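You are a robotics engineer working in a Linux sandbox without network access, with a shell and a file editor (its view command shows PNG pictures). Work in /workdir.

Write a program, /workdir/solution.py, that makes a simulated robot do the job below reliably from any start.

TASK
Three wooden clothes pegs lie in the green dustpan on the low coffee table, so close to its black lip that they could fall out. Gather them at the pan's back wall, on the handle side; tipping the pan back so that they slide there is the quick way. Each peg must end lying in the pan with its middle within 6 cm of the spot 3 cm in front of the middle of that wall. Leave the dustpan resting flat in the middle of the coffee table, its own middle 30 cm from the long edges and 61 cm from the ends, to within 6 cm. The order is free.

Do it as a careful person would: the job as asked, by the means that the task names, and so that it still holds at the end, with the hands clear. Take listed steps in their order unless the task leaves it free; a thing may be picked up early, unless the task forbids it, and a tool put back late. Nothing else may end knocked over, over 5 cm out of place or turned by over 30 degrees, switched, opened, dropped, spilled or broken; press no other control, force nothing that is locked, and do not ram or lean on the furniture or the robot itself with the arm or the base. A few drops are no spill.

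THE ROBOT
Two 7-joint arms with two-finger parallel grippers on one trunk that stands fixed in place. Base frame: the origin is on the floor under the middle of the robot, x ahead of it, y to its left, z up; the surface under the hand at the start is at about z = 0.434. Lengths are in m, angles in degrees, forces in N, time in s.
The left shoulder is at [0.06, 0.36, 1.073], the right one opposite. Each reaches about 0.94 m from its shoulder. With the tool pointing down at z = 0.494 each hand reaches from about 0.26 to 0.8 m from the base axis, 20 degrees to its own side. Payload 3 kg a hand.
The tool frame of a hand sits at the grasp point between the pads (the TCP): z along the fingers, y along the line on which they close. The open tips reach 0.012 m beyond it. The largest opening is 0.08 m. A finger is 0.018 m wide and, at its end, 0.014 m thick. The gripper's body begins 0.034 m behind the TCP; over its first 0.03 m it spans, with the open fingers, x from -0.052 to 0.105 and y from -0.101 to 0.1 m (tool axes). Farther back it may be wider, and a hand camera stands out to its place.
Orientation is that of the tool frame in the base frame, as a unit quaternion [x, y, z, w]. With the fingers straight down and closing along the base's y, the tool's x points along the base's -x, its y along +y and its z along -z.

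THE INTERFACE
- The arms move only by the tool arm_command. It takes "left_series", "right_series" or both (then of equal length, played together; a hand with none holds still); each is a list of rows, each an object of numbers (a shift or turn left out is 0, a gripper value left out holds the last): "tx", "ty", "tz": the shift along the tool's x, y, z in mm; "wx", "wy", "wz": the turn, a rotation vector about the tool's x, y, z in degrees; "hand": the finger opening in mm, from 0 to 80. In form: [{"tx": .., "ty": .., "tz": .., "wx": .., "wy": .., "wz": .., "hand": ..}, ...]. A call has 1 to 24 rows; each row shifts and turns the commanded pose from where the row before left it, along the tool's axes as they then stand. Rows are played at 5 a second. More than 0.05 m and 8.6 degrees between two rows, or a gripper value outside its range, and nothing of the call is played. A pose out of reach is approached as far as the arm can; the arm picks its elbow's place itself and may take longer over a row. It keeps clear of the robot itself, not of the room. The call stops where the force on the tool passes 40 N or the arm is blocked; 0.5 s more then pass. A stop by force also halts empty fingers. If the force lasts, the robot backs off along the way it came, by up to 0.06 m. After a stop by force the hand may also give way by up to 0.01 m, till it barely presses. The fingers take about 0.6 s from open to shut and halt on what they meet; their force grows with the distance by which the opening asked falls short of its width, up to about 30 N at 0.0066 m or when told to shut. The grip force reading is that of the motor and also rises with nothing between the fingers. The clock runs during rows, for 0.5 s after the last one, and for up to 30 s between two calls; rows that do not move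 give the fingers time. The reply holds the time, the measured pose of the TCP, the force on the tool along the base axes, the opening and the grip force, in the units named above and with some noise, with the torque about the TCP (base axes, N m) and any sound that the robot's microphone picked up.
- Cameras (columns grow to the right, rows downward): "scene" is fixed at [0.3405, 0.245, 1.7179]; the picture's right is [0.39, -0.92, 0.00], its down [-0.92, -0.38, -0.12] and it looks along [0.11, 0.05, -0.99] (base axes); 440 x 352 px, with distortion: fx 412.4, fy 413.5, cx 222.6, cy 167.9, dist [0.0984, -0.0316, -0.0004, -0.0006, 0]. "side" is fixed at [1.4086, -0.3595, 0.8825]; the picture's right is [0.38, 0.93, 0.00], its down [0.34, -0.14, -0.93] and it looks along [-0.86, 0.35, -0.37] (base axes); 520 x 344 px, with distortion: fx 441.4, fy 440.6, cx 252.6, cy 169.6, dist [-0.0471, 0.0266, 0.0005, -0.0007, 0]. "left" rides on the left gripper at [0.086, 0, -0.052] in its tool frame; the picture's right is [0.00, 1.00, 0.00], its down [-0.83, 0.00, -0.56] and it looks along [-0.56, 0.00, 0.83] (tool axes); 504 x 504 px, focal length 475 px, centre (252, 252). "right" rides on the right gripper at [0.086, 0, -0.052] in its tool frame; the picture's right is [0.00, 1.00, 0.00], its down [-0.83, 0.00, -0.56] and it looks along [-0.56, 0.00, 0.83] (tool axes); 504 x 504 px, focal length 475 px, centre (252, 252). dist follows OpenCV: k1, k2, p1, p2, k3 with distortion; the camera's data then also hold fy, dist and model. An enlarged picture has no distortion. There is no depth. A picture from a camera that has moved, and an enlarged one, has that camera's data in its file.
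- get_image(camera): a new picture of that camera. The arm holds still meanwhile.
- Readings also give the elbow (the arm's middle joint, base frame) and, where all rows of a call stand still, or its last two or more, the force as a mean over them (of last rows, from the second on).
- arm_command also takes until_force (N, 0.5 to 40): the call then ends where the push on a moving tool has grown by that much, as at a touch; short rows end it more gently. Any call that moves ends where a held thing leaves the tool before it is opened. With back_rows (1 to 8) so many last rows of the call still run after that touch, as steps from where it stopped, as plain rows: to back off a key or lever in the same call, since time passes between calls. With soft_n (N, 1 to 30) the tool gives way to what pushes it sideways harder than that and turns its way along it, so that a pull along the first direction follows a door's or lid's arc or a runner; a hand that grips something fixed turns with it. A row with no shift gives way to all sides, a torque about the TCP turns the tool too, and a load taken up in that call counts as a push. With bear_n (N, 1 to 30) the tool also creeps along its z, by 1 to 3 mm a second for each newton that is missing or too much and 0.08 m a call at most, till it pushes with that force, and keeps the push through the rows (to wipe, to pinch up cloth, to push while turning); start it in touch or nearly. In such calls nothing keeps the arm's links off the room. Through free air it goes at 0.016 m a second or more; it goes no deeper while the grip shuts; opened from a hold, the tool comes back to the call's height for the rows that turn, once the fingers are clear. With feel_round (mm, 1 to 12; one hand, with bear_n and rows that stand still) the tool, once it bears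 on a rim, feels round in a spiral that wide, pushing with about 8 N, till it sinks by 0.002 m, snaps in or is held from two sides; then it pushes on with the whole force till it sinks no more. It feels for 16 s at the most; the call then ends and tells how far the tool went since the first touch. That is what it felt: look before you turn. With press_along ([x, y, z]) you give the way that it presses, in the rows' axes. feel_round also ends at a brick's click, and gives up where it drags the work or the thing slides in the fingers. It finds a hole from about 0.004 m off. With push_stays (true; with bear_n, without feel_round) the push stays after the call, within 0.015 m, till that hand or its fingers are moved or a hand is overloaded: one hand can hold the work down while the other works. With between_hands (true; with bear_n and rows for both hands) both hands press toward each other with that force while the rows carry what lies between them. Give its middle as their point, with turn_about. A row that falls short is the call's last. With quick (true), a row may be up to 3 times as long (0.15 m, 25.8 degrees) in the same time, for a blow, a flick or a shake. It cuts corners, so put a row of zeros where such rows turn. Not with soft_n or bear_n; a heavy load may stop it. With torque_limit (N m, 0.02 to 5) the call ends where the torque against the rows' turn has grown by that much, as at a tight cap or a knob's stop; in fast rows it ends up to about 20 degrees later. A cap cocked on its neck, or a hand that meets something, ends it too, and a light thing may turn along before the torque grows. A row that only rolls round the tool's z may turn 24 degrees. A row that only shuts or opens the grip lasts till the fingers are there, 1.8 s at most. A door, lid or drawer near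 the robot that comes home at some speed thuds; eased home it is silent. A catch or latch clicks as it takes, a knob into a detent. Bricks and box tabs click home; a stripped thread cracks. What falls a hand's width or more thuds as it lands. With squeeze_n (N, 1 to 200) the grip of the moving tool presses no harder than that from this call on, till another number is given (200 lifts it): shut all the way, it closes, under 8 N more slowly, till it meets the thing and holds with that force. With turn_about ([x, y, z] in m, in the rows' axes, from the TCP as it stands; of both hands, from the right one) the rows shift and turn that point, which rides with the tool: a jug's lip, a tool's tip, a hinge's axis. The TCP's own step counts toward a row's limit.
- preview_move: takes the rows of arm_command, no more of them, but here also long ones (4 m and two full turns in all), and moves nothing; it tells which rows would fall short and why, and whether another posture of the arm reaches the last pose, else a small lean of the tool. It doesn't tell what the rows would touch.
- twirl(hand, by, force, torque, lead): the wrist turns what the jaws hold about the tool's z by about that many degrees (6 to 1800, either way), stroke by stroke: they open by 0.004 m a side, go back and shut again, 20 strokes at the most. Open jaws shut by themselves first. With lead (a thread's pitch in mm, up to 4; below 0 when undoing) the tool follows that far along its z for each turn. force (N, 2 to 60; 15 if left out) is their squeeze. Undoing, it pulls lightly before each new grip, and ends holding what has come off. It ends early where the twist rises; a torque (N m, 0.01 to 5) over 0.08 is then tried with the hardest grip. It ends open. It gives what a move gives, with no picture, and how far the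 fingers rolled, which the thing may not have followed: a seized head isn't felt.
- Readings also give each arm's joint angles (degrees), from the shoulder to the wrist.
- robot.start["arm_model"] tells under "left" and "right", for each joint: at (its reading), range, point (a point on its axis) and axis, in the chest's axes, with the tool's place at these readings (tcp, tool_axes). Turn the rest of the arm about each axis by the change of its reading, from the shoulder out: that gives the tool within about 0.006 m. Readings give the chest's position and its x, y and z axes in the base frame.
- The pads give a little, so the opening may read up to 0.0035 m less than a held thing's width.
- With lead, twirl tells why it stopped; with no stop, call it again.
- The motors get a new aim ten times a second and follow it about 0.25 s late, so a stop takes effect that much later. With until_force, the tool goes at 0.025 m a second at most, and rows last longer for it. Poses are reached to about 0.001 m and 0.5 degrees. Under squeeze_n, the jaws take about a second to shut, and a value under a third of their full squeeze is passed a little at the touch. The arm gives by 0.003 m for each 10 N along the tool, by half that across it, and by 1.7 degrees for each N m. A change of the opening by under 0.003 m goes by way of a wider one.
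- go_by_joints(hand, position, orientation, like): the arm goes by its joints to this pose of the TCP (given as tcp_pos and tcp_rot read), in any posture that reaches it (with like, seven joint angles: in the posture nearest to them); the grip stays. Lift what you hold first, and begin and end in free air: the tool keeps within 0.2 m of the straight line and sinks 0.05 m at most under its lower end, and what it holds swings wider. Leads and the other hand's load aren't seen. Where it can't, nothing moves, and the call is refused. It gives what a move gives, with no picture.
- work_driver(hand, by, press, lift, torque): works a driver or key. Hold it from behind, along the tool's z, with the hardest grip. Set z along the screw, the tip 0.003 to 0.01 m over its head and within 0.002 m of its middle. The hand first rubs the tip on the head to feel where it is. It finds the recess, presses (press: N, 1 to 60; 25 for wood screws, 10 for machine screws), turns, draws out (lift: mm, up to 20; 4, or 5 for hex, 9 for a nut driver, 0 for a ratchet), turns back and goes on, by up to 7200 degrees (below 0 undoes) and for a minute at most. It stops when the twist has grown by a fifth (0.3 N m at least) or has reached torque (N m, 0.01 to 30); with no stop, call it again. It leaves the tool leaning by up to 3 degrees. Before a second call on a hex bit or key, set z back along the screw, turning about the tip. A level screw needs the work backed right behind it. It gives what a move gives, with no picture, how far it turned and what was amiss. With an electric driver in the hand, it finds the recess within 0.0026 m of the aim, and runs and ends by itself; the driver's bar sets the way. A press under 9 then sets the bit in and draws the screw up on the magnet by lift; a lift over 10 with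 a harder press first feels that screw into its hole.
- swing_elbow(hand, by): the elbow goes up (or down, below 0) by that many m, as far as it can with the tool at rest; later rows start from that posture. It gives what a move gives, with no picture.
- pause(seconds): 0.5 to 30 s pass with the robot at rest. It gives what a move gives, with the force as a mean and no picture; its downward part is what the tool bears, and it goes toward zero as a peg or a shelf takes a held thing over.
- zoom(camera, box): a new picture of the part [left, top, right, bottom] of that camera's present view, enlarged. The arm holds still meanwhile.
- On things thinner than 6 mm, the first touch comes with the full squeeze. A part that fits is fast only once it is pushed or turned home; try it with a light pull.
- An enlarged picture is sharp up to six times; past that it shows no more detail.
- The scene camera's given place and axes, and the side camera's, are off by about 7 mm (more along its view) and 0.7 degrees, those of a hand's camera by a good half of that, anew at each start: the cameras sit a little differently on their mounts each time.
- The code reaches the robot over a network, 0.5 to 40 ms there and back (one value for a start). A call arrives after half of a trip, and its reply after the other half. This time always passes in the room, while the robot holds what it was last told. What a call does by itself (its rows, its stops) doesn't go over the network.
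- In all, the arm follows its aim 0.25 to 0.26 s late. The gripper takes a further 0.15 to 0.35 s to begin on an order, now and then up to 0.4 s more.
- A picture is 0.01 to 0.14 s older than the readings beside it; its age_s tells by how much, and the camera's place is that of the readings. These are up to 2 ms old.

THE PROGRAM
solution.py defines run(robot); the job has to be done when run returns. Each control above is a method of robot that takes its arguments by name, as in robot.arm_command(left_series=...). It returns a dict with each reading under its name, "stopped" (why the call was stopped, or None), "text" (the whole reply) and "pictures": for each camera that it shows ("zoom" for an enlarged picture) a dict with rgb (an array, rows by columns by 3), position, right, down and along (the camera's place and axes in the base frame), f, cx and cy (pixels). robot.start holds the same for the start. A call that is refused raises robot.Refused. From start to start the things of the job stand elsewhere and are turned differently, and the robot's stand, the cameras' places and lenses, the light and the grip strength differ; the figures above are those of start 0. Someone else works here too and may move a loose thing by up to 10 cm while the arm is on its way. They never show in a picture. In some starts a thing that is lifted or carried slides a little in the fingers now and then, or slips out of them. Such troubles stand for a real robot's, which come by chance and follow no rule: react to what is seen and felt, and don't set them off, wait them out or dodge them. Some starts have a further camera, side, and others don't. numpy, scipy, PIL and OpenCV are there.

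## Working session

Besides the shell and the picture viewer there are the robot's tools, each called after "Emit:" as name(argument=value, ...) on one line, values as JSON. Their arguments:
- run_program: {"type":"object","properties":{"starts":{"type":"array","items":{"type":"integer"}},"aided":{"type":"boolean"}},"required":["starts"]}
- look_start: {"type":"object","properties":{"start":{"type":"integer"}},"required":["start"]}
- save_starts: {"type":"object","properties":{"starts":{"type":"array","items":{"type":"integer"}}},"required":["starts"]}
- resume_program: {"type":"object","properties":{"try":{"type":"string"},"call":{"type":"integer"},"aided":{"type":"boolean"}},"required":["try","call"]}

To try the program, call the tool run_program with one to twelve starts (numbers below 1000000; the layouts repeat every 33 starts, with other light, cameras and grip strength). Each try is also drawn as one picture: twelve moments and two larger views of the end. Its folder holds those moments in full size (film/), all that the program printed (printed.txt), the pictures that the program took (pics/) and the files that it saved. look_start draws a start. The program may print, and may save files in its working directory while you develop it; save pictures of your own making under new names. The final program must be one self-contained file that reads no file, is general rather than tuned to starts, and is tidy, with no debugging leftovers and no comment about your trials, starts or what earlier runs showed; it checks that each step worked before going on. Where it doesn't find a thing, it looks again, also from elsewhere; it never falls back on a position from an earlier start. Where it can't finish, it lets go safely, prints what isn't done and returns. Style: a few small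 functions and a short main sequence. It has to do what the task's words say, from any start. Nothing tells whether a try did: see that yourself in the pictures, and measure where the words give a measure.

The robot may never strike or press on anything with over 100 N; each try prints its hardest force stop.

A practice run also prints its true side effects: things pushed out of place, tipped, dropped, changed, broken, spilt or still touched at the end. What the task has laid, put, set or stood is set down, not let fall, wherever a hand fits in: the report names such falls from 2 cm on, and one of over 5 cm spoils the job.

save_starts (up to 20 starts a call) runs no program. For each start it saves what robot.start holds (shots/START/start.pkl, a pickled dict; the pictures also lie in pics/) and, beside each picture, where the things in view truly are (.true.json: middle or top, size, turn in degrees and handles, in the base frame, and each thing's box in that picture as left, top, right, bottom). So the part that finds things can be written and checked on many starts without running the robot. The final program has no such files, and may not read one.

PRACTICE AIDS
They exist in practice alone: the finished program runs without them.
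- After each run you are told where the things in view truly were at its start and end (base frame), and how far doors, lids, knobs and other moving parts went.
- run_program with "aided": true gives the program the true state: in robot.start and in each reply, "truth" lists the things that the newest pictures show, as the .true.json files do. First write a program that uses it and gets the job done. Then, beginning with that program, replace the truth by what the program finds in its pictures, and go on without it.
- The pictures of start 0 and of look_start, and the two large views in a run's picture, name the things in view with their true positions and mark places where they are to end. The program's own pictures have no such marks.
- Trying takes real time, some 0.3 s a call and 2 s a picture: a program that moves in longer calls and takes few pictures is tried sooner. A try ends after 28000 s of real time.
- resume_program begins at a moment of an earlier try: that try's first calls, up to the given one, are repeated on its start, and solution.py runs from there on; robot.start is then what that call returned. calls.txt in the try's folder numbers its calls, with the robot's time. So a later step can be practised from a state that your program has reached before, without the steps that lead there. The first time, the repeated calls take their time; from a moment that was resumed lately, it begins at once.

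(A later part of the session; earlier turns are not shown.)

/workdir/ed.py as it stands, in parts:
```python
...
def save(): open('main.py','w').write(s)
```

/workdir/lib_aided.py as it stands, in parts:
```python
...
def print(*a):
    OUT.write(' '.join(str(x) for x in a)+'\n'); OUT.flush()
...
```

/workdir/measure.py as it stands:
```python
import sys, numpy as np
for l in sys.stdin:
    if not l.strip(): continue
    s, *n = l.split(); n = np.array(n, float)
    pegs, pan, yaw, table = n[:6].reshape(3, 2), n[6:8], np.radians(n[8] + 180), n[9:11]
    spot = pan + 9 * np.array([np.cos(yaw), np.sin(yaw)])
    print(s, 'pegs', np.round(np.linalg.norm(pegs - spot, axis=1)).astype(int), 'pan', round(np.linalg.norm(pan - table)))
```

View /workdir/v206.png

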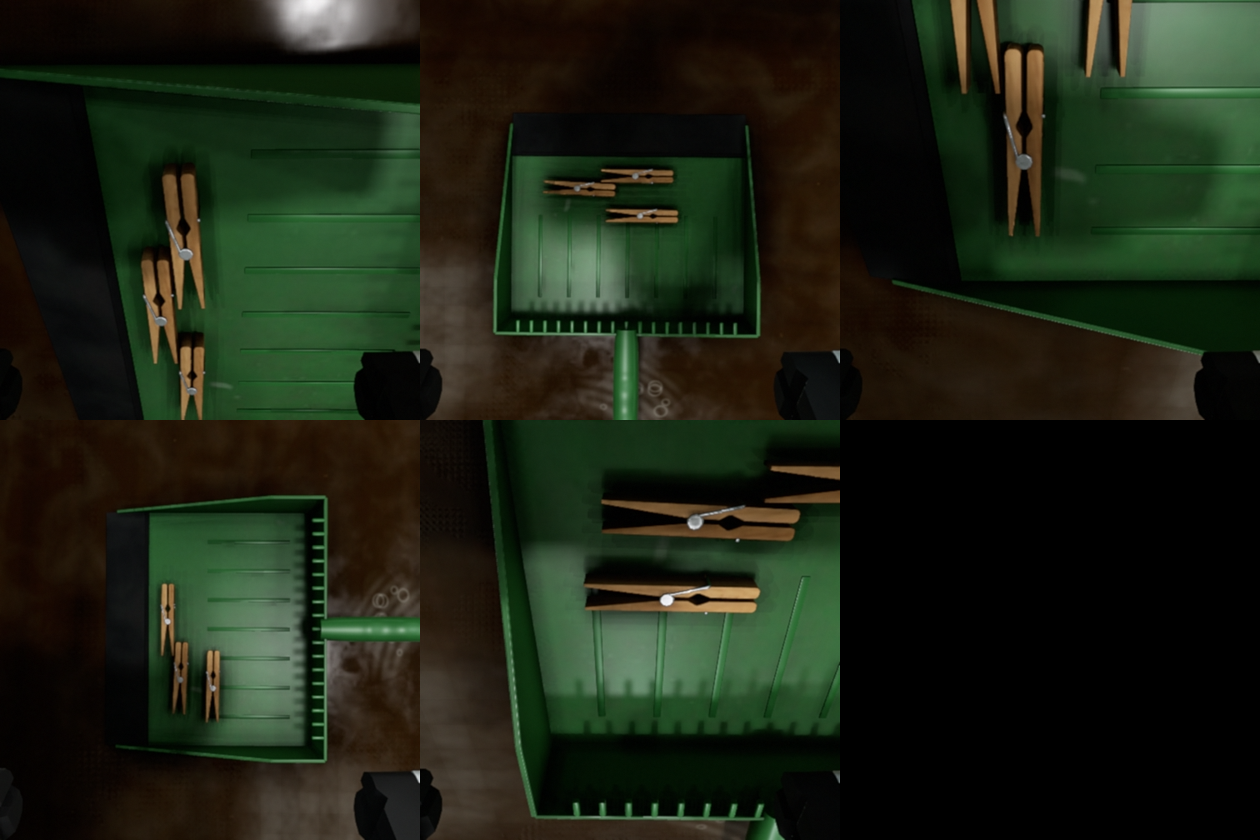

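Emit:
run_program(starts=[212,213,214,215,216,217,218,219,220,221,222,223])

```text
start 212: the program ran to its end; ended at 143 s after 87 calls; force stops 0; side effects: none; picture: runs/039_start212/film.png
truly, at the start (base frame, m): clothes peg middle [0.346, -0.15, 0.443], turned 88.0 degrees; dustpan top [0.4, -0.1, 0.439], turned -180.0 degrees; clothes peg middle [0.333, -0.091, 0.443], turned 90.0 degrees; clothes peg middle [0.346, -0.05, 0.443], turned 92.0 degrees; dustpan middle [0.438, -0.1, 0.466], turned -180.0 degrees; coffee table top [0.448, 0.141, 0.434], turned 87.0 degrees
truly, at the end (base frame, m): clothes peg middle [0.465, 0.118, 0.442], turned 69.0 degrees; dustpan top [0.416, 0.138, 0.439], turned -179.0 degrees; clothes peg middle [0.464, 0.149, 0.442], turned 67.0 degrees; clothes peg middle [0.489, 0.156, 0.442], turned 90.0 degrees; dustpan middle [0.453, 0.138, 0.466], turned -179.0 degrees; coffee table top [0.448, 0.141, 0.434], turned 87.0 degrees
Done: the pegs lie at the back wall and the dustpan rests in the middle of the table.

start 213: the program ran to its end; ended at 153 s after 88 calls; force stops 0; side effects: none; picture: runs/039_start213/film.png
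truly, at the start (base frame, m): clothes peg middle [0.446, -0.317, 0.443], turned 88.0 degrees; dustpan top [0.5, -0.267, 0.439], turned 180.0 degrees; clothes peg middle [0.433, -0.258, 0.443], turned 90.0 degrees; clothes peg middle [0.446, -0.217, 0.443], turned 92.0 degrees; dustpan middle [0.538, -0.267, 0.466], turned 180.0 degrees; coffee table top [0.448, 0.141, 0.434], turned 87.0 degrees
truly, at the end (base frame, m): clothes peg middle [0.489, 0.114, 0.442], turned 90.0 degrees; dustpan top [0.427, 0.134, 0.439], turned -179.0 degrees; clothes peg middle [0.477, 0.144, 0.442], turned 89.0 degrees; clothes peg middle [0.501, 0.147, 0.442], turned 91.0 degrees; dustpan middle [0.465, 0.135, 0.466], turned -179.0 degrees; coffee table top [0.448, 0.141, 0.434], turned 87.0 degrees
Done: the pegs lie at the back wall and the dustpan rests in the middle of the table.

start 214: the program ran to its end; ended at 149 s after 88 calls; force stops 0; side effects: none; picture: runs/039_start214/film.png
truly, at the start (base frame, m): clothes peg middle [0.48, -0.1, 0.443], turned 88.0 degrees; dustpan top [0.534, -0.05, 0.439], turned -180.0 degrees; clothes peg middle [0.467, -0.041, 0.443], turned 90.0 degrees; clothes peg middle [0.48, 0.0, 0.443], turned 92.0 degrees; dustpan middle [0.572, -0.05, 0.466], turned -180.0 degrees; coffee table top [0.448, 0.191, 0.434], turned 87.0 degrees
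truly, at the end (base frame, m): clothes peg middle [0.462, 0.177, 0.442], turned 63.0 degrees; dustpan top [0.415, 0.19, 0.439], turned 179.0 degrees; clothes peg middle [0.459, 0.199, 0.442], turned 62.0 degrees; clothes peg middle [0.489, 0.204, 0.442], turned 89.0 degrees; dustpan middle [0.453, 0.19, 0.466], turned 179.0 degrees; coffee table top [0.448, 0.191, 0.434], turned 87.0 degrees
Done: the pegs lie at the back wall and the dustpan rests in the middle of the table.

start 215: the program ran to its end; ended at 146 s after 87 calls; force stops 0; side effects: none; picture: runs/039_start215/film.png
truly, at the start (base frame, m): clothes peg middle [0.446, -0.139, 0.443], turned 88.0 degrees; dustpan top [0.5, -0.089, 0.439], turned -180.0 degrees; clothes peg middle [0.433, -0.08, 0.443], turned 90.0 degrees; clothes peg middle [0.446, -0.039, 0.443], turned 92.0 degrees; dustpan middle [0.538, -0.089, 0.466], turned -180.0 degrees; coffee table top [0.448, 0.091, 0.434], turned 87.0 degrees
truly, at the end (base frame, m): clothes peg middle [0.486, 0.072, 0.442], turned 103.0 degrees; dustpan top [0.424, 0.093, 0.439], turned -179.0 degrees; clothes peg middle [0.466, 0.103, 0.442], turned 84.0 degrees; clothes peg middle [0.497, 0.11, 0.442], turned 91.0 degrees; dustpan middle [0.462, 0.094, 0.466], turned -179.0 degrees; coffee table top [0.448, 0.091, 0.434], turned 87.0 degrees
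Done: the pegs lie at the back wall and the dustpan rests in the middle of the table.

start 216: the program ran to its end; ended at 150 s after 88 calls; force stops 0; side effects: none; picture: runs/039_start216/film.png
truly, at the start (base frame, m): clothes peg middle [0.496, -0.212, 0.443], turned 88.0 degrees; dustpan top [0.55, -0.162, 0.439], turned -180.0 degrees; clothes peg middle [0.483, -0.153, 0.443], turned 90.0 degrees; clothes peg middle [0.496, -0.112, 0.443], turned 92.0 degrees; dustpan middle [0.588, -0.162, 0.466], turned -180.0 degrees; coffee table top [0.498, 0.141, 0.434], turned 87.0 degrees
truly, at the end (base frame, m): clothes peg middle [0.526, 0.119, 0.442], turned 90.0 degrees; dustpan top [0.465, 0.141, 0.439], turned 180.0 degrees; clothes peg middle [0.514, 0.15, 0.442], turned 87.0 degrees; clothes peg middle [0.538, 0.166, 0.442], turned 90.0 degrees; dustpan middle [0.502, 0.141, 0.466], turned 180.0 degrees; coffee table top [0.498, 0.141, 0.434], turned 87.0 degrees
Done: the pegs lie at the back wall and the dustpan rests in the middle of the table.

start 217: the program ran to its end; ended at 151 s after 88 calls; force stops 0; side effects: none; picture: runs/039_start217/film.png
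truly, at the start (base frame, m): clothes peg middle [0.48, -0.15, 0.443], turned 88.0 degrees; dustpan top [0.534, -0.1, 0.439], turned -180.0 degrees; clothes peg middle [0.467, -0.091, 0.443], turned 90.0 degrees; clothes peg middle [0.48, -0.05, 0.443], turned 92.0 degrees; dustpan middle [0.572, -0.1, 0.466], turned -180.0 degrees; coffee table top [0.448, 0.141, 0.434], turned 87.0 degrees
truly, at the end (base frame, m): clothes peg middle [0.477, 0.126, 0.442], turned 90.0 degrees; dustpan top [0.416, 0.14, 0.439], turned -180.0 degrees; clothes peg middle [0.464, 0.147, 0.442], turned 83.0 degrees; clothes peg middle [0.489, 0.152, 0.442], turned 90.0 degrees; dustpan middle [0.453, 0.14, 0.466], turned -180.0 degrees; coffee table top [0.448, 0.141, 0.434], turned 87.0 degrees
Done: the pegs lie at the back wall and the dustpan rests in the middle of the table.

start 218: the program ran to its end; ended at 148 s after 87 calls; force stops 0; side effects: none; picture: runs/039_start218/film.png
truly, at the start (base frame, m): clothes peg middle [0.354, -0.1, 0.443], turned 88.0 degrees; dustpan top [0.408, -0.05, 0.439], turned -180.0 degrees; clothes peg middle [0.341, -0.041, 0.443], turned 90.0 degrees; clothes peg middle [0.354, 0.0, 0.443], turned 92.0 degrees; dustpan middle [0.446, -0.05, 0.466], turned -180.0 degrees; coffee table top [0.448, 0.191, 0.434], turned 87.0 degrees
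truly, at the end (base frame, m): clothes peg middle [0.481, 0.149, 0.442], turned 90.0 degrees; dustpan top [0.419, 0.169, 0.439], turned -180.0 degrees; clothes peg middle [0.468, 0.18, 0.442], turned 78.0 degrees; clothes peg middle [0.493, 0.186, 0.442], turned 90.0 degrees; dustpan middle [0.457, 0.17, 0.466], turned -180.0 degrees; coffee table top [0.448, 0.191, 0.434], turned 87.0 degrees
Done: the pegs lie at the back wall and the dustpan rests in the middle of the table.

start 219: the program ran to its end; ended at 147 s after 87 calls; force stops 0; side effects: none; picture: runs/039_start219/film.png
truly, at the start (base frame, m): clothes peg middle [0.374, -0.15, 0.443], turned 88.0 degrees; dustpan top [0.428, -0.1, 0.439], turned -180.0 degrees; clothes peg middle [0.361, -0.091, 0.443], turned 90.0 degrees; clothes peg middle [0.374, -0.05, 0.443], turned 92.0 degrees; dustpan middle [0.466, -0.1, 0.466], turned -180.0 degrees; coffee table top [0.448, 0.141, 0.434], turned 87.0 degrees
truly, at the end (base frame, m): clothes peg middle [0.48, 0.124, 0.442], turned 90.0 degrees; dustpan top [0.418, 0.144, 0.439], turned -180.0 degrees; clothes peg middle [0.468, 0.157, 0.442], turned 82.0 degrees; clothes peg middle [0.492, 0.161, 0.442], turned 90.0 degrees; dustpan middle [0.456, 0.145, 0.466], turned -180.0 degrees; coffee table top [0.448, 0.141, 0.434], turned 87.0 degrees
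Done: the pegs lie at the back wall and the dustpan rests in the middle of the table.

start 220: the program ran to its end; ended at 152 s after 88 calls; force stops 0; side effects: none; picture: runs/039_start220/film.png
truly, at the start (base frame, m): clothes peg middle [0.446, -0.148, 0.443], turned 88.0 degrees; dustpan top [0.5, -0.098, 0.439], turned -180.0 degrees; clothes peg middle [0.433, -0.089, 0.443], turned 90.0 degrees; clothes peg middle [0.446, -0.048, 0.443], turned 92.0 degrees; dustpan middle [0.538, -0.098, 0.466], turned -180.0 degrees; coffee table top [0.448, 0.191, 0.434], turned 87.0 degrees
truly, at the end (base frame, m): clothes peg middle [0.479, 0.189, 0.442], turned 90.0 degrees; dustpan top [0.417, 0.209, 0.439], turned -180.0 degrees; clothes peg middle [0.466, 0.221, 0.442], turned 77.0 degrees; clothes peg middle [0.491, 0.227, 0.442], turned 90.0 degrees; dustpan middle [0.455, 0.209, 0.466], turned -180.0 degrees; coffee table top [0.448, 0.191, 0.434], turned 87.0 degrees
Done: the pegs lie at the back wall and the dustpan rests in the middle of the table.

start 221: the program ran to its end; ended at 165 s after 95 calls; force stops 0; side effects: none; picture: runs/039_start221/film.png
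truly, at the start (base frame, m): clothes peg middle [0.587, 0.15, 0.443], turned -92.0 degrees; dustpan top [0.533, 0.1, 0.439], turned 0.0 degrees; clothes peg middle [0.6, 0.091, 0.443], turned -90.0 degrees; clothes peg middle [0.587, 0.05, 0.443], turned -88.0 degrees; dustpan middle [0.495, 0.1, 0.466], turned 0.0 degrees; coffee table top [0.452, -0.141, 0.434], turned -93.0 degrees
truly, at the end (base frame, m): clothes peg middle [0.415, -0.12, 0.442], turned -89.0 degrees; dustpan top [0.477, -0.143, 0.439], turned 1.0 degrees; clothes peg middle [0.428, -0.154, 0.442], turned -90.0 degrees; clothes peg middle [0.403, -0.162, 0.442], turned -90.0 degrees; dustpan middle [0.439, -0.144, 0.466], turned 1.0 degrees; coffee table top [0.452, -0.141, 0.434], turned -93.0 degrees
Done: the pegs lie at the back wall and the dustpan rests in the middle of the table.

start 222: the program ran to its end; ended at 150 s after 88 calls; force stops 0; side effects: none; picture: runs/039_start222/film.png
truly, at the start (base frame, m): clothes peg middle [0.446, -0.35, 0.443], turned 88.0 degrees; dustpan top [0.5, -0.3, 0.439], turned -180.0 degrees; clothes peg middle [0.433, -0.291, 0.443], turned 90.0 degrees; clothes peg middle [0.446, -0.25, 0.443], turned 92.0 degrees; dustpan middle [0.538, -0.3, 0.466], turned -180.0 degrees; coffee table top [0.448, 0.091, 0.434], turned 87.0 degrees
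truly, at the end (base frame, m): clothes peg middle [0.483, 0.077, 0.442], turned 90.0 degrees; dustpan top [0.422, 0.095, 0.439], turned -180.0 degrees; clothes peg middle [0.471, 0.104, 0.442], turned 89.0 degrees; clothes peg middle [0.496, 0.111, 0.442], turned 90.0 degrees; dustpan middle [0.46, 0.095, 0.466], turned -180.0 degrees; coffee table top [0.448, 0.091, 0.434], turned 87.0 degrees
Done: the pegs lie at the back wall and the dustpan rests in the middle of the table.

start 223: the program ran to its end; ended at 151 s after 88 calls; force stops 0; side effects: none; picture: runs/039_start223/film.png
truly, at the start (base frame, m): clothes peg middle [0.446, -0.323, 0.443], turned 88.0 degrees; dustpan top [0.5, -0.273, 0.439], turned 180.0 degrees; clothes peg middle [0.433, -0.264, 0.443], turned 90.0 degrees; clothes peg middle [0.446, -0.223, 0.443], turned 92.0 degrees; dustpan middle [0.538, -0.273, 0.466], turned 180.0 degrees; coffee table top [0.448, 0.141, 0.434], turned 87.0 degrees
truly, at the end (base frame, m): clothes peg middle [0.473, 0.114, 0.442], turned 90.0 degrees; dustpan top [0.411, 0.129, 0.439], turned -180.0 degrees; clothes peg middle [0.458, 0.138, 0.442], turned 74.0 degrees; clothes peg middle [0.485, 0.144, 0.442], turned 90.0 degrees; dustpan middle [0.449, 0.129, 0.466], turned -180.0 degrees; coffee table top [0.448, 0.141, 0.434], turned 87.0 degrees
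Done: the pegs lie at the back wall and the dustpan rests in the middle of the table.
```

```bash
cd /workdir && python3 measure.py <<'EOF'
212 465 118 464 149 489 156 453 138 -179 448 141
213 489 114 477 144 501 147 465 135 -179 448 141
214 462 177 459 199 489 204 453 190 179 448 191
215 486 72 466 103 497 110 462 94 -179 448 91
216 526 119 514 150 538 166 502 141 180 498 141
217 477 126 464 147 489 152 453 140 -180 448 141
218 481 149 468 180 493 186 457 170 -180 448 191
219 480 124 468 157 492 161 456 145 -180 448 141
220 479 189 466 221 491 227 455 209 -180 448 191
221 415 -120 428 -154 403 -162 439 -144 1 452 -141
222 483 77 471 104 496 111 460 95 -180 448 91
223 473 114 458 138 485 144 449 129 -180 448 141
EOF
```

```text
212 pegs [20 11 32] pan 6
213 pegs [26  9 29] pan 18
214 pegs [13 10 30] pan 5
215 pegs [27 10 30] pan 14
216 pegs [27  9 37] pan 4
217 pegs [21  7 30] pan 5
218 pegs [26 10 31] pan 23
219 pegs [26 12 31] pan 9
220 pegs [25 12 32] pan 19
221 pegs [28 10 32] pan 13
222 pegs [23  9 31] pan 13
223 pegs [21  9 31] pan 12
```

Emit:
run_program(starts=[224,225,226,227,228,229,230,231,232,233])

```text
start 224: the program ran to its end; ended at 154 s after 88 calls; force stops 0; side effects: none; picture: runs/040_start224/film.png
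truly, at the start (base frame, m): clothes peg middle [0.446, -0.264, 0.443], turned 88.0 degrees; dustpan top [0.5, -0.214, 0.439], turned -180.0 degrees; clothes peg middle [0.433, -0.205, 0.443], turned 90.0 degrees; clothes peg middle [0.446, -0.164, 0.443], turned 92.0 degrees; dustpan middle [0.538, -0.214, 0.466], turned -180.0 degrees; coffee table top [0.448, 0.191, 0.434], turned 87.0 degrees
truly, at the end (base frame, m): clothes peg middle [0.474, 0.155, 0.442], turned 89.0 degrees; dustpan top [0.413, 0.174, 0.439], turned 180.0 degrees; clothes peg middle [0.462, 0.182, 0.442], turned 89.0 degrees; clothes peg middle [0.486, 0.189, 0.442], turned 90.0 degrees; dustpan middle [0.45, 0.174, 0.466], turned 180.0 degrees; coffee table top [0.448, 0.191, 0.434], turned 87.0 degrees
Done: the pegs lie at the back wall and the dustpan rests in the middle of the table.

start 225: the program ran to its end; ended at 184 s after 105 calls; force stops 0; side effects: none; picture: runs/040_start225/film.png
truly, at the start (base frame, m): clothes peg middle [0.496, -0.21, 0.443], turned 88.0 degrees; dustpan top [0.55, -0.16, 0.439], turned -180.0 degrees; clothes peg middle [0.483, -0.151, 0.443], turned 90.0 degrees; clothes peg middle [0.496, -0.11, 0.443], turned 92.0 degrees; dustpan middle [0.588, -0.16, 0.466], turned -180.0 degrees; coffee table top [0.498, 0.141, 0.434], turned 87.0 degrees
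truly, at the end (base frame, m): clothes peg middle [0.523, 0.106, 0.442], turned 90.0 degrees; dustpan top [0.461, 0.135, 0.439], turned -180.0 degrees; clothes peg middle [0.512, 0.147, 0.442], turned 78.0 degrees; clothes peg middle [0.535, 0.153, 0.442], turned 90.0 degrees; dustpan middle [0.499, 0.135, 0.466], turned -180.0 degrees; coffee table top [0.498, 0.141, 0.434], turned 87.0 degrees
Done: the pegs lie at the back wall and the dustpan rests in the middle of the table.

start 226: the program ran to its end; ended at 157 s after 89 calls; force stops 0; side effects: none; picture: runs/040_start226/film.png
truly, at the start (base frame, m): clothes peg middle [0.592, 0.15, 0.443], turned -92.0 degrees; dustpan top [0.538, 0.1, 0.439], turned 0.0 degrees; clothes peg middle [0.605, 0.091, 0.443], turned -90.0 degrees; clothes peg middle [0.592, 0.05, 0.443], turned -88.0 degrees; dustpan middle [0.5, 0.1, 0.466], turned 0.0 degrees; coffee table top [0.452, -0.141, 0.434], turned -93.0 degrees
truly, at the end (base frame, m): clothes peg middle [0.418, -0.113, 0.442], turned -91.0 degrees; dustpan top [0.479, -0.14, 0.439], turned -1.0 degrees; clothes peg middle [0.429, -0.149, 0.442], turned -105.0 degrees; clothes peg middle [0.405, -0.156, 0.442], turned -91.0 degrees; dustpan middle [0.441, -0.14, 0.466], turned -1.0 degrees; coffee table top [0.452, -0.141, 0.434], turned -93.0 degrees
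Done: the pegs lie at the back wall and the dustpan rests in the middle of the table.

start 227: the program ran to its end; ended at 148 s after 87 calls; force stops 0; side effects: none; picture: runs/040_start227/film.png
truly, at the start (base frame, m): clothes peg middle [0.446, -0.079, 0.443], turned 88.0 degrees; dustpan top [0.5, -0.029, 0.439], turned -180.0 degrees; clothes peg middle [0.433, -0.02, 0.443], turned 90.0 degrees; clothes peg middle [0.446, 0.021, 0.443], turned 92.0 degrees; dustpan middle [0.538, -0.029, 0.466], turned -180.0 degrees; coffee table top [0.448, 0.141, 0.434], turned 87.0 degrees
truly, at the end (base frame, m): clothes peg middle [0.477, 0.121, 0.442], turned 90.0 degrees; dustpan top [0.416, 0.141, 0.439], turned -180.0 degrees; clothes peg middle [0.465, 0.153, 0.442], turned 86.0 degrees; clothes peg middle [0.49, 0.157, 0.442], turned 90.0 degrees; dustpan middle [0.454, 0.141, 0.466], turned -180.0 degrees; coffee table top [0.448, 0.141, 0.434], turned 87.0 degrees
Done: the pegs lie at the back wall and the dustpan rests in the middle of the table.

start 228: the program ran to its end; ended at 150 s after 87 calls; force stops 0; side effects: none; picture: runs/040_start228/film.png
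truly, at the start (base frame, m): clothes peg middle [0.382, -0.15, 0.443], turned 88.0 degrees; dustpan top [0.436, -0.1, 0.439], turned -180.0 degrees; clothes peg middle [0.369, -0.091, 0.443], turned 90.0 degrees; clothes peg middle [0.382, -0.05, 0.443], turned 92.0 degrees; dustpan middle [0.474, -0.1, 0.466], turned -180.0 degrees; coffee table top [0.448, 0.141, 0.434], turned 87.0 degrees
truly, at the end (base frame, m): clothes peg middle [0.478, 0.122, 0.442], turned 90.0 degrees; dustpan top [0.416, 0.142, 0.439], turned -180.0 degrees; clothes peg middle [0.465, 0.155, 0.442], turned 68.0 degrees; clothes peg middle [0.49, 0.159, 0.442], turned 90.0 degrees; dustpan middle [0.454, 0.142, 0.466], turned -180.0 degrees; coffee table top [0.448, 0.141, 0.434], turned 87.0 degrees
Done: the pegs lie at the back wall and the dustpan rests in the middle of the table.

start 229: the program ran to its end; ended at 155 s after 88 calls; force stops 0; side effects: none; picture: runs/040_start229/film.png
truly, at the start (base frame, m): clothes peg middle [0.5, -0.1, 0.443], turned 88.0 degrees; dustpan top [0.554, -0.05, 0.439], turned -180.0 degrees; clothes peg middle [0.487, -0.041, 0.443], turned 90.0 degrees; clothes peg middle [0.5, 0.0, 0.443], turned 92.0 degrees; dustpan middle [0.592, -0.05, 0.466], turned -180.0 degrees; coffee table top [0.448, 0.191, 0.434], turned 87.0 degrees
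truly, at the end (base frame, m): clothes peg middle [0.474, 0.165, 0.442], turned 90.0 degrees; dustpan top [0.412, 0.184, 0.439], turned -179.0 degrees; clothes peg middle [0.46, 0.193, 0.442], turned 74.0 degrees; clothes peg middle [0.486, 0.197, 0.442], turned 91.0 degrees; dustpan middle [0.45, 0.184, 0.466], turned -179.0 degrees; coffee table top [0.448, 0.191, 0.434], turned 87.0 degrees
Done: the pegs lie at the back wall and the dustpan rests in the middle of the table.

start 230: the program ran to its end; ended at 150 s after 87 calls; force stops 0; side effects: none; picture: runs/040_start230/film.png
truly, at the start (base frame, m): clothes peg middle [0.5, -0.1, 0.443], turned 88.0 degrees; dustpan top [0.554, -0.05, 0.439], turned -180.0 degrees; clothes peg middle [0.487, -0.041, 0.443], turned 90.0 degrees; clothes peg middle [0.5, 0.0, 0.443], turned 92.0 degrees; dustpan middle [0.592, -0.05, 0.466], turned -180.0 degrees; coffee table top [0.448, 0.191, 0.434], turned 87.0 degrees
truly, at the end (base frame, m): clothes peg middle [0.484, 0.155, 0.442], turned 89.0 degrees; dustpan top [0.423, 0.175, 0.439], turned 180.0 degrees; clothes peg middle [0.471, 0.184, 0.442], turned 73.0 degrees; clothes peg middle [0.497, 0.19, 0.442], turned 90.0 degrees; dustpan middle [0.461, 0.175, 0.466], turned 180.0 degrees; coffee table top [0.448, 0.191, 0.434], turned 87.0 degrees
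Done: the pegs lie at the back wall and the dustpan rests in the middle of the table.

start 231: the program ran to its end; ended at 148 s after 86 calls; force stops 0; side effects: none; picture: runs/040_start231/film.png
truly, at the start (base frame, m): clothes peg middle [0.496, -0.052, 0.443], turned 88.0 degrees; dustpan top [0.55, -0.002, 0.439], turned -180.0 degrees; clothes peg middle [0.483, 0.007, 0.443], turned 90.0 degrees; clothes peg middle [0.496, 0.048, 0.443], turned 92.0 degrees; dustpan middle [0.588, -0.002, 0.466], turned -180.0 degrees; coffee table top [0.498, 0.191, 0.434], turned 87.0 degrees
truly, at the end (base frame, m): clothes peg middle [0.523, 0.168, 0.442], turned 89.0 degrees; dustpan top [0.461, 0.194, 0.439], turned 180.0 degrees; clothes peg middle [0.513, 0.211, 0.442], turned 73.0 degrees; clothes peg middle [0.535, 0.211, 0.442], turned 90.0 degrees; dustpan middle [0.499, 0.194, 0.466], turned 180.0 degrees; coffee table top [0.498, 0.191, 0.434], turned 87.0 degrees
Done: the pegs lie at the back wall and the dustpan rests in the middle of the table.

start 232: the program ran to its end; ended at 150 s after 88 calls; force stops 0; side effects: none; picture: runs/040_start232/film.png
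truly, at the start (base frame, m): clothes peg middle [0.475, -0.15, 0.443], turned 88.0 degrees; dustpan top [0.529, -0.1, 0.439], turned -180.0 degrees; clothes peg middle [0.462, -0.091, 0.443], turned 90.0 degrees; clothes peg middle [0.475, -0.05, 0.443], turned 92.0 degrees; dustpan middle [0.567, -0.1, 0.466], turned -180.0 degrees; coffee table top [0.448, 0.141, 0.434], turned 87.0 degrees
truly, at the end (base frame, m): clothes peg middle [0.484, 0.125, 0.442], turned 95.0 degrees; dustpan top [0.422, 0.145, 0.439], turned 179.0 degrees; clothes peg middle [0.469, 0.156, 0.442], turned 93.0 degrees; clothes peg middle [0.496, 0.169, 0.442], turned 89.0 degrees; dustpan middle [0.46, 0.145, 0.466], turned 179.0 degrees; coffee table top [0.448, 0.141, 0.434], turned 87.0 degrees
Done: the pegs lie at the back wall and the dustpan rests in the middle of the table.

start 233: the program ran to its end; ended at 160 s after 93 calls; force stops 0; side effects: none; picture: runs/040_start233/film.png
truly, at the start (base frame, m): clothes peg middle [0.51, -0.198, 0.443], turned 133.0 degrees; dustpan top [0.513, -0.124, 0.439], turned -135.0 degrees; clothes peg middle [0.459, -0.165, 0.443], turned 135.0 degrees; clothes peg middle [0.439, -0.126, 0.443], turned 137.0 degrees; dustpan middle [0.539, -0.097, 0.466], turned -135.0 degrees; coffee table top [0.429, 0.134, 0.434], turned 132.0 degrees
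truly, at the end (base frame, m): clothes peg middle [0.463, 0.14, 0.442], turned 134.0 degrees; dustpan top [0.405, 0.111, 0.439], turned -135.0 degrees; clothes peg middle [0.431, 0.154, 0.442], turned 116.0 degrees; clothes peg middle [0.447, 0.174, 0.442], turned 134.0 degrees; dustpan middle [0.432, 0.137, 0.466], turned -135.0 degrees; coffee table top [0.429, 0.134, 0.434], turned 132.0 degrees
Done: the pegs lie at the back wall and the dustpan rests in the middle of the table.
```

```bash
cd /workdir && python3 measure.py <<'EOF'
224 474 155 462 182 486 189 450 174 180 448 191
225 523 106 512 147 535 153 499 135 -180 498 141
226 418 -113 429 -149 405 -156 441 -140 -1 452 -141
227 477 121 465 153 490 157 454 141 -180 448 141
228 478 122 465 155 490 159 454 142 -180 448 141
229 474 165 460 193 486 197 450 184 -179 448 191
230 484 155 471 184 497 190 461 175 180 448 191
231 523 168 513 211 535 211 499 194 180 498 191
232 484 125 469 156 496 169 460 145 179 448 141
233 463 140 431 154 447 174 432 137 -135 429 134
EOF
cmp solution.py runs/040_start233/solution.py && echo same; grep -L '^Done' runs/0{38,39,40}_*/printed.txt; grep -l 'Looking again' runs/0{38,39,40}_*/printed.txt; wc -l runs/0{38,39,40}_*/calls.txt | awk '$1>92'; ls runs/040_start225/pics/*.png
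```

```text
224 pegs [24  9 31] pan 17
225 pegs [33 13 32] pan 6
226 pegs [30 10 31] pan 11
227 pegs [24 12 31] pan 6
228 pegs [25 13 32] pan 6
229 pegs [24  9 30] pan 7
230 pegs [24  9 31] pan 21
231 pegs [30 18 32] pan 3
232 pegs [25 11 36] pan 13
233 pegs [25 13 32] pan 4
same
runs/038_start206/printed.txt
  104 runs/038_start205/calls.txt
  120 runs/038_start206/calls.txt
  104 runs/038_start208/calls.txt
   95 runs/039_start221/calls.txt
  105 runs/040_start225/calls.txt
   93 runs/040_start233/calls.txt
 3074 total
runs/040_start225/pics/000_left.png
runs/040_start225/pics/000_right.png
runs/040_start225/pics/000_scene.png
runs/040_start225/pics/000_side.png
runs/040_start225/pics/004_scene.png
runs/040_start225/pics/005_left.png
runs/040_start225/pics/006_right.png
runs/040_start225/pics/008_right.png
runs/040_start225/pics/011_right.png
runs/040_start225/pics/013_right.png
runs/040_start225/pics/017_right.png
runs/040_start225/pics/032_left.png
runs/040_start225/pics/034_left.png
runs/040_start225/pics/037_left.png
runs/040_start225/pics/041_left.png
runs/040_start225/pics/054_left.png
runs/040_start225/pics/056_left.png
runs/040_start225/pics/059_left.png
runs/040_start225/pics/063_left.png
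runs/040_start225/pics/076_left.png
runs/040_start225/pics/078_left.png
runs/040_start225/pics/081_left.png
runs/040_start225/pics/084_left.png
runs/040_start225/pics/097_left.png
runs/040_start225/pics/100_left.png
runs/040_start225/pics/102_left.png
runs/040_start225/pics/104_left.png
runs/040_start225/pics/127_left.png
runs/040_start225/pics/129_left.png
runs/040_start225/pics/131_left.png
```

View /workdir/runs/040_start225/film.png

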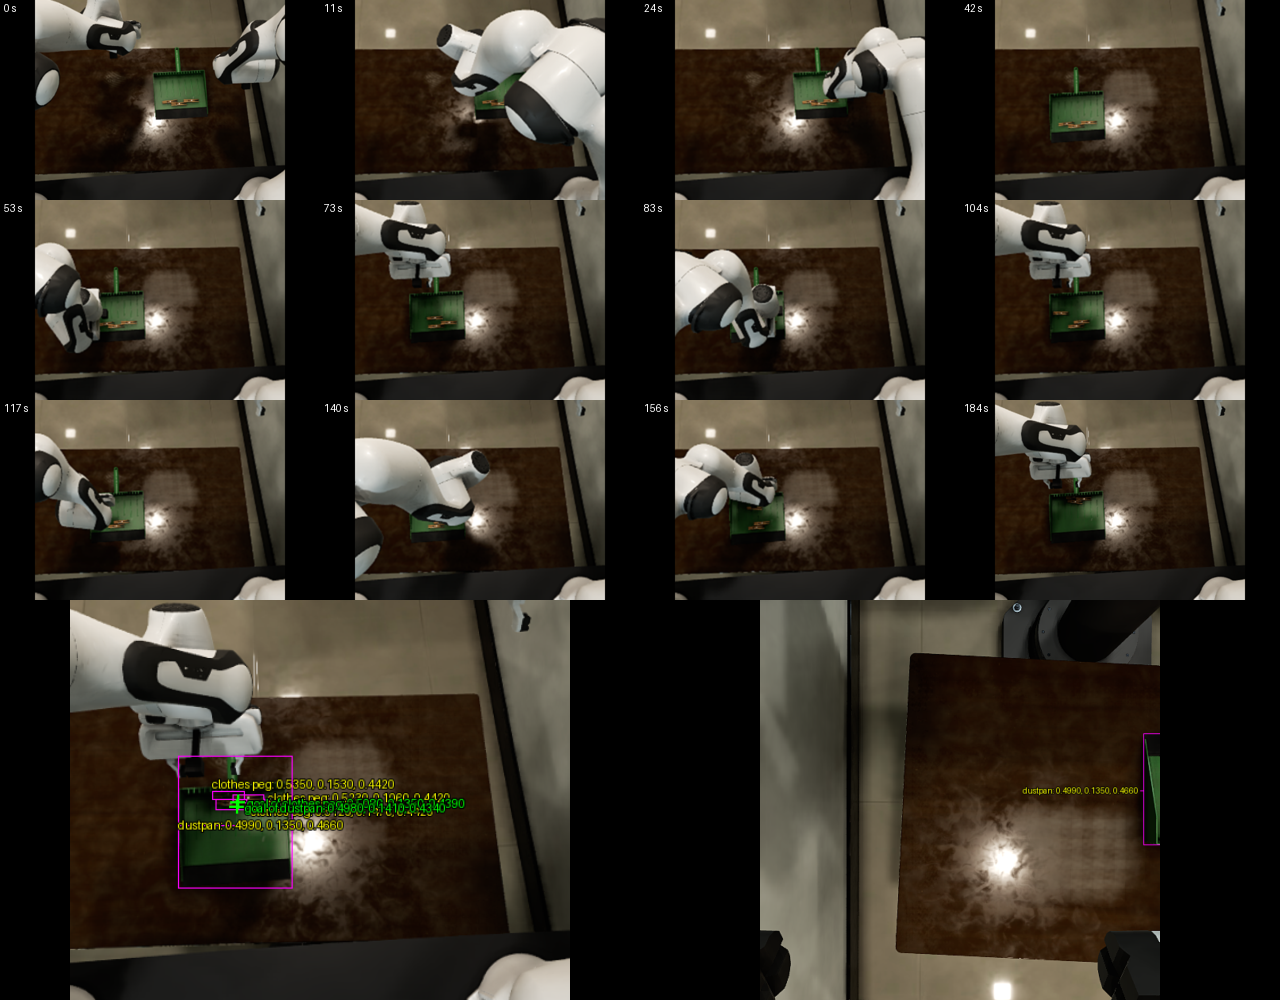

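```bash
cd /workdir && python3 -c "
from PIL import Image, ImageDraw
import glob, os
rows=[]
for d in ('038_start205','038_start208','040_start225'):
    fs=[f for f in sorted(glob.glob(f'runs/{d}/pics/*.png')) if int(os.path.basename(f)[:3])>20]
    print(d,[os.path.basename(f) for f in fs])
    # the peg look is the third of every group of four hand pictures
    rows.append((d,fs[2::4]))
W=Image.new('RGB',(5*300,3*300))
for r,(d,fs) in enumerate(rows):
    for c,f in enumerate(fs[:5]):
        m=Image.open(f).crop((60,60,444,444)).resize((300,300)); ImageDraw.Draw(m).text((4,4),d[-3:]+' '+os.path.basename(f),fill='yellow'); W.paste(m,(300*c,300*r))
W.save('vextra.png')
"
```

```text
038_start205 ['031_left.png', '034_left.png', '036_left.png', '040_left.png', '052_left.png', '054_left.png', '056_left.png', '060_left.png', '074_left.png', '076_left.png', '079_left.png', '082_left.png', '095_left.png', '097_left.png', '100_left.png', '102_left.png', '125_left.png', '127_left.png', '130_left.png']
038_start208 ['031_left.png', '034_left.png', '036_left.png', '040_left.png', '052_left.png', '054_left.png', '056_left.png', '060_left.png', '074_left.png', '076_left.png', '079_left.png', '082_left.png', '095_left.png', '097_left.png', '100_left.png', '102_left.png', '125_left.png', '127_left.png', '130_left.png']
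040_start225 ['032_left.png', '034_left.png', '037_left.png', '041_left.png', '054_left.png', '056_left.png', '059_left.png', '063_left.png', '076_left.png', '078_left.png', '081_left.png', '084_left.png', '097_left.png', '100_left.png', '102_left.png', '104_left.png', '127_left.png', '129_left.png', '131_left.png']
```

View /workdir/vextra.png

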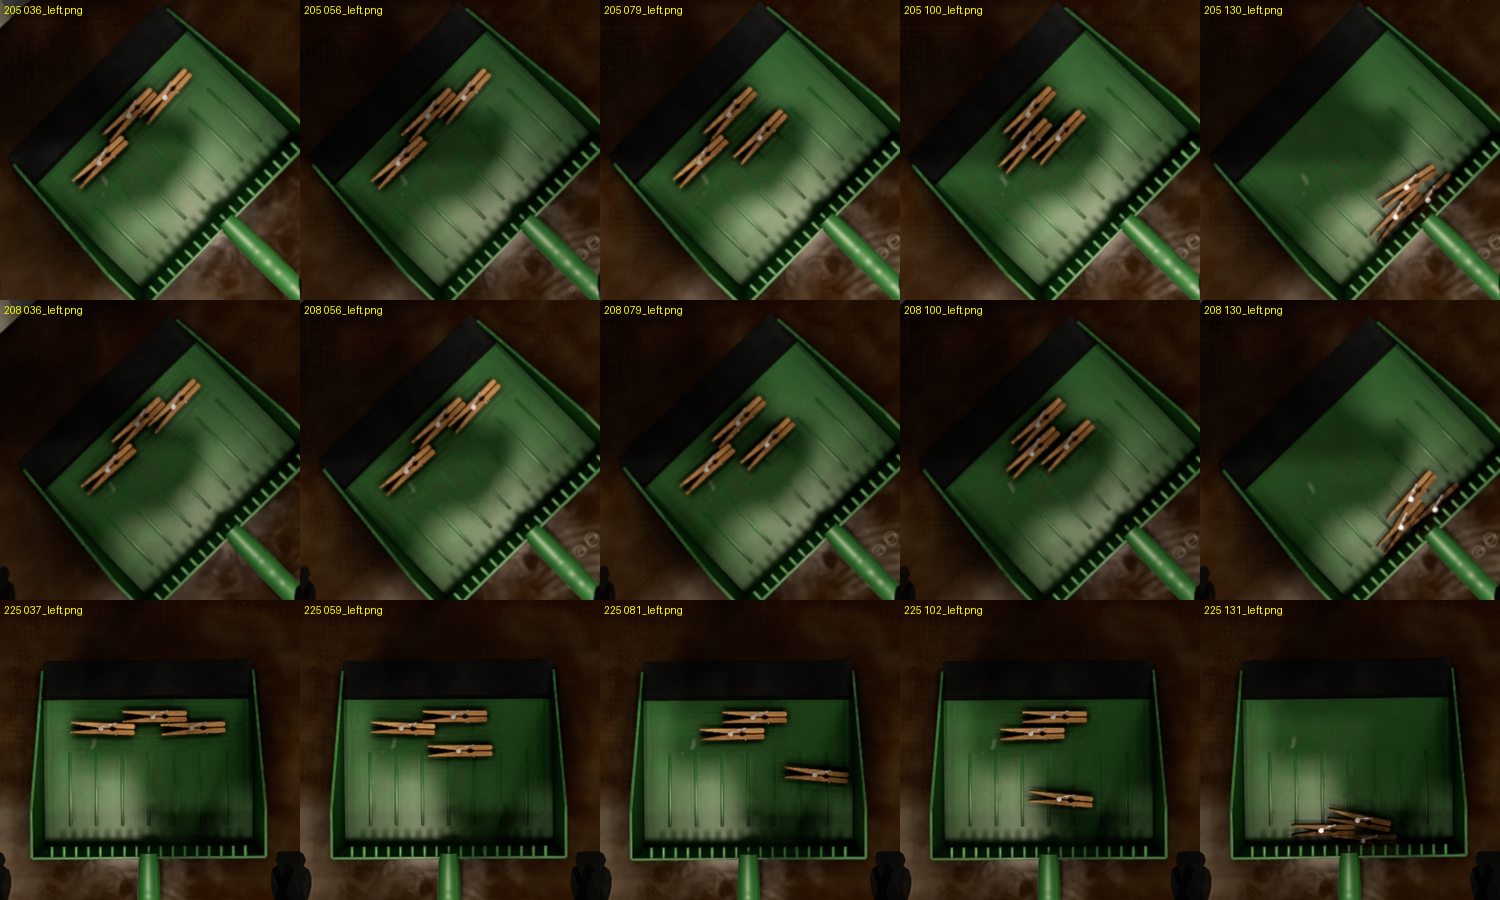

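```bash
cd /workdir && python3 -c "
from PIL import Image
import json
W=Image.new('RGB',(1200,300))
for i,(d,n) in enumerate([('038_start205','017'),('038_start205','040'),('038_start208','017'),('038_start208','040')]):
    import glob
    f=glob.glob(f'runs/{d}/pics/{n}_*.png')[0]; W.paste(Image.open(f).resize((300,300)),(300*i,0))
W.save('vextra2.png')
"; sed -n 12,42p runs/038_start205/calls.txt | tr '\n' ';'
```

```text
12 14.7 s preview_move;13 14.8 s preview_move;14 16.9 s arm_command;15 16.9 s get_image;16 18.9 s arm_command;17 23.4 s arm_command;18 25.3 s arm_command;19 29.6 s arm_command;20 31.2 s arm_command;21 33.5 s arm_command;22 36.8 s go_by_joints;23 39.5 s arm_command;24 41.2 s go_by_joints;25 41.2 s get_image;26 43.1 s go_by_joints;27 43.1 s get_image;28 45.0 s go_by_joints;29 45.0 s get_image;30 48.0 s preview_move;31 50.1 s arm_command;32 50.1 s get_image;33 52.0 s arm_command;34 56.5 s arm_command;35 58.2 s arm_command;36 60.3 s arm_command;37 62.0 s arm_command;38 64.4 s arm_command;39 67.0 s go_by_joints;40 69.1 s arm_command;41 69.1 s get_image;42 71.0 s go_by_joints;Traceback (most recent call last):
  File "<string>", line 7, in <module>
    f=glob.glob(f'runs/{d}/pics/{n}_*.png')[0]; W.paste(Image.open(f).resize((300,300)),(300*i,0))
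      ~~~~~~~~~~~~~~~~~~~~~~~~~~~~~~~~~~~~~^^^
IndexError: list index out of range
```

View /workdir/vextra2.png

```text
The path /workdir/vextra2.png does not exist. Please provide a valid path.
```

```bash
cd /workdir && python3 -c "
from PIL import Image
W=Image.new('RGB',(800,400))
for i,d in enumerate(['038_start205','038_start208']):
    W.paste(Image.open(f'runs/{d}/pics/040_left.png').resize((400,400)),(400*i,0))
W.save('vextra2.png')
"
```

```text
(no output)
```

View /workdir/vextra2.png

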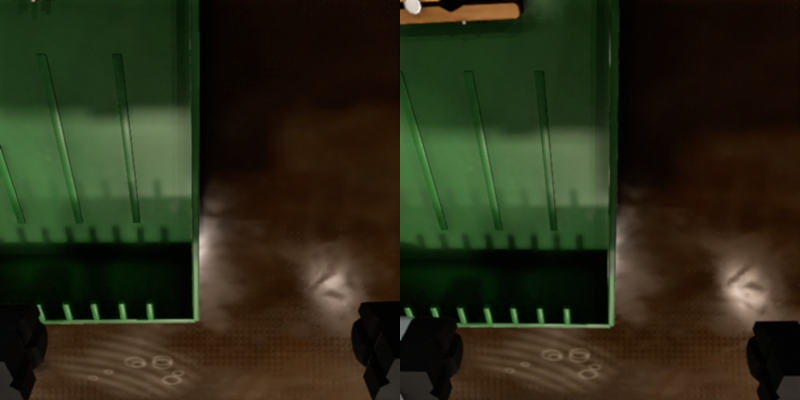

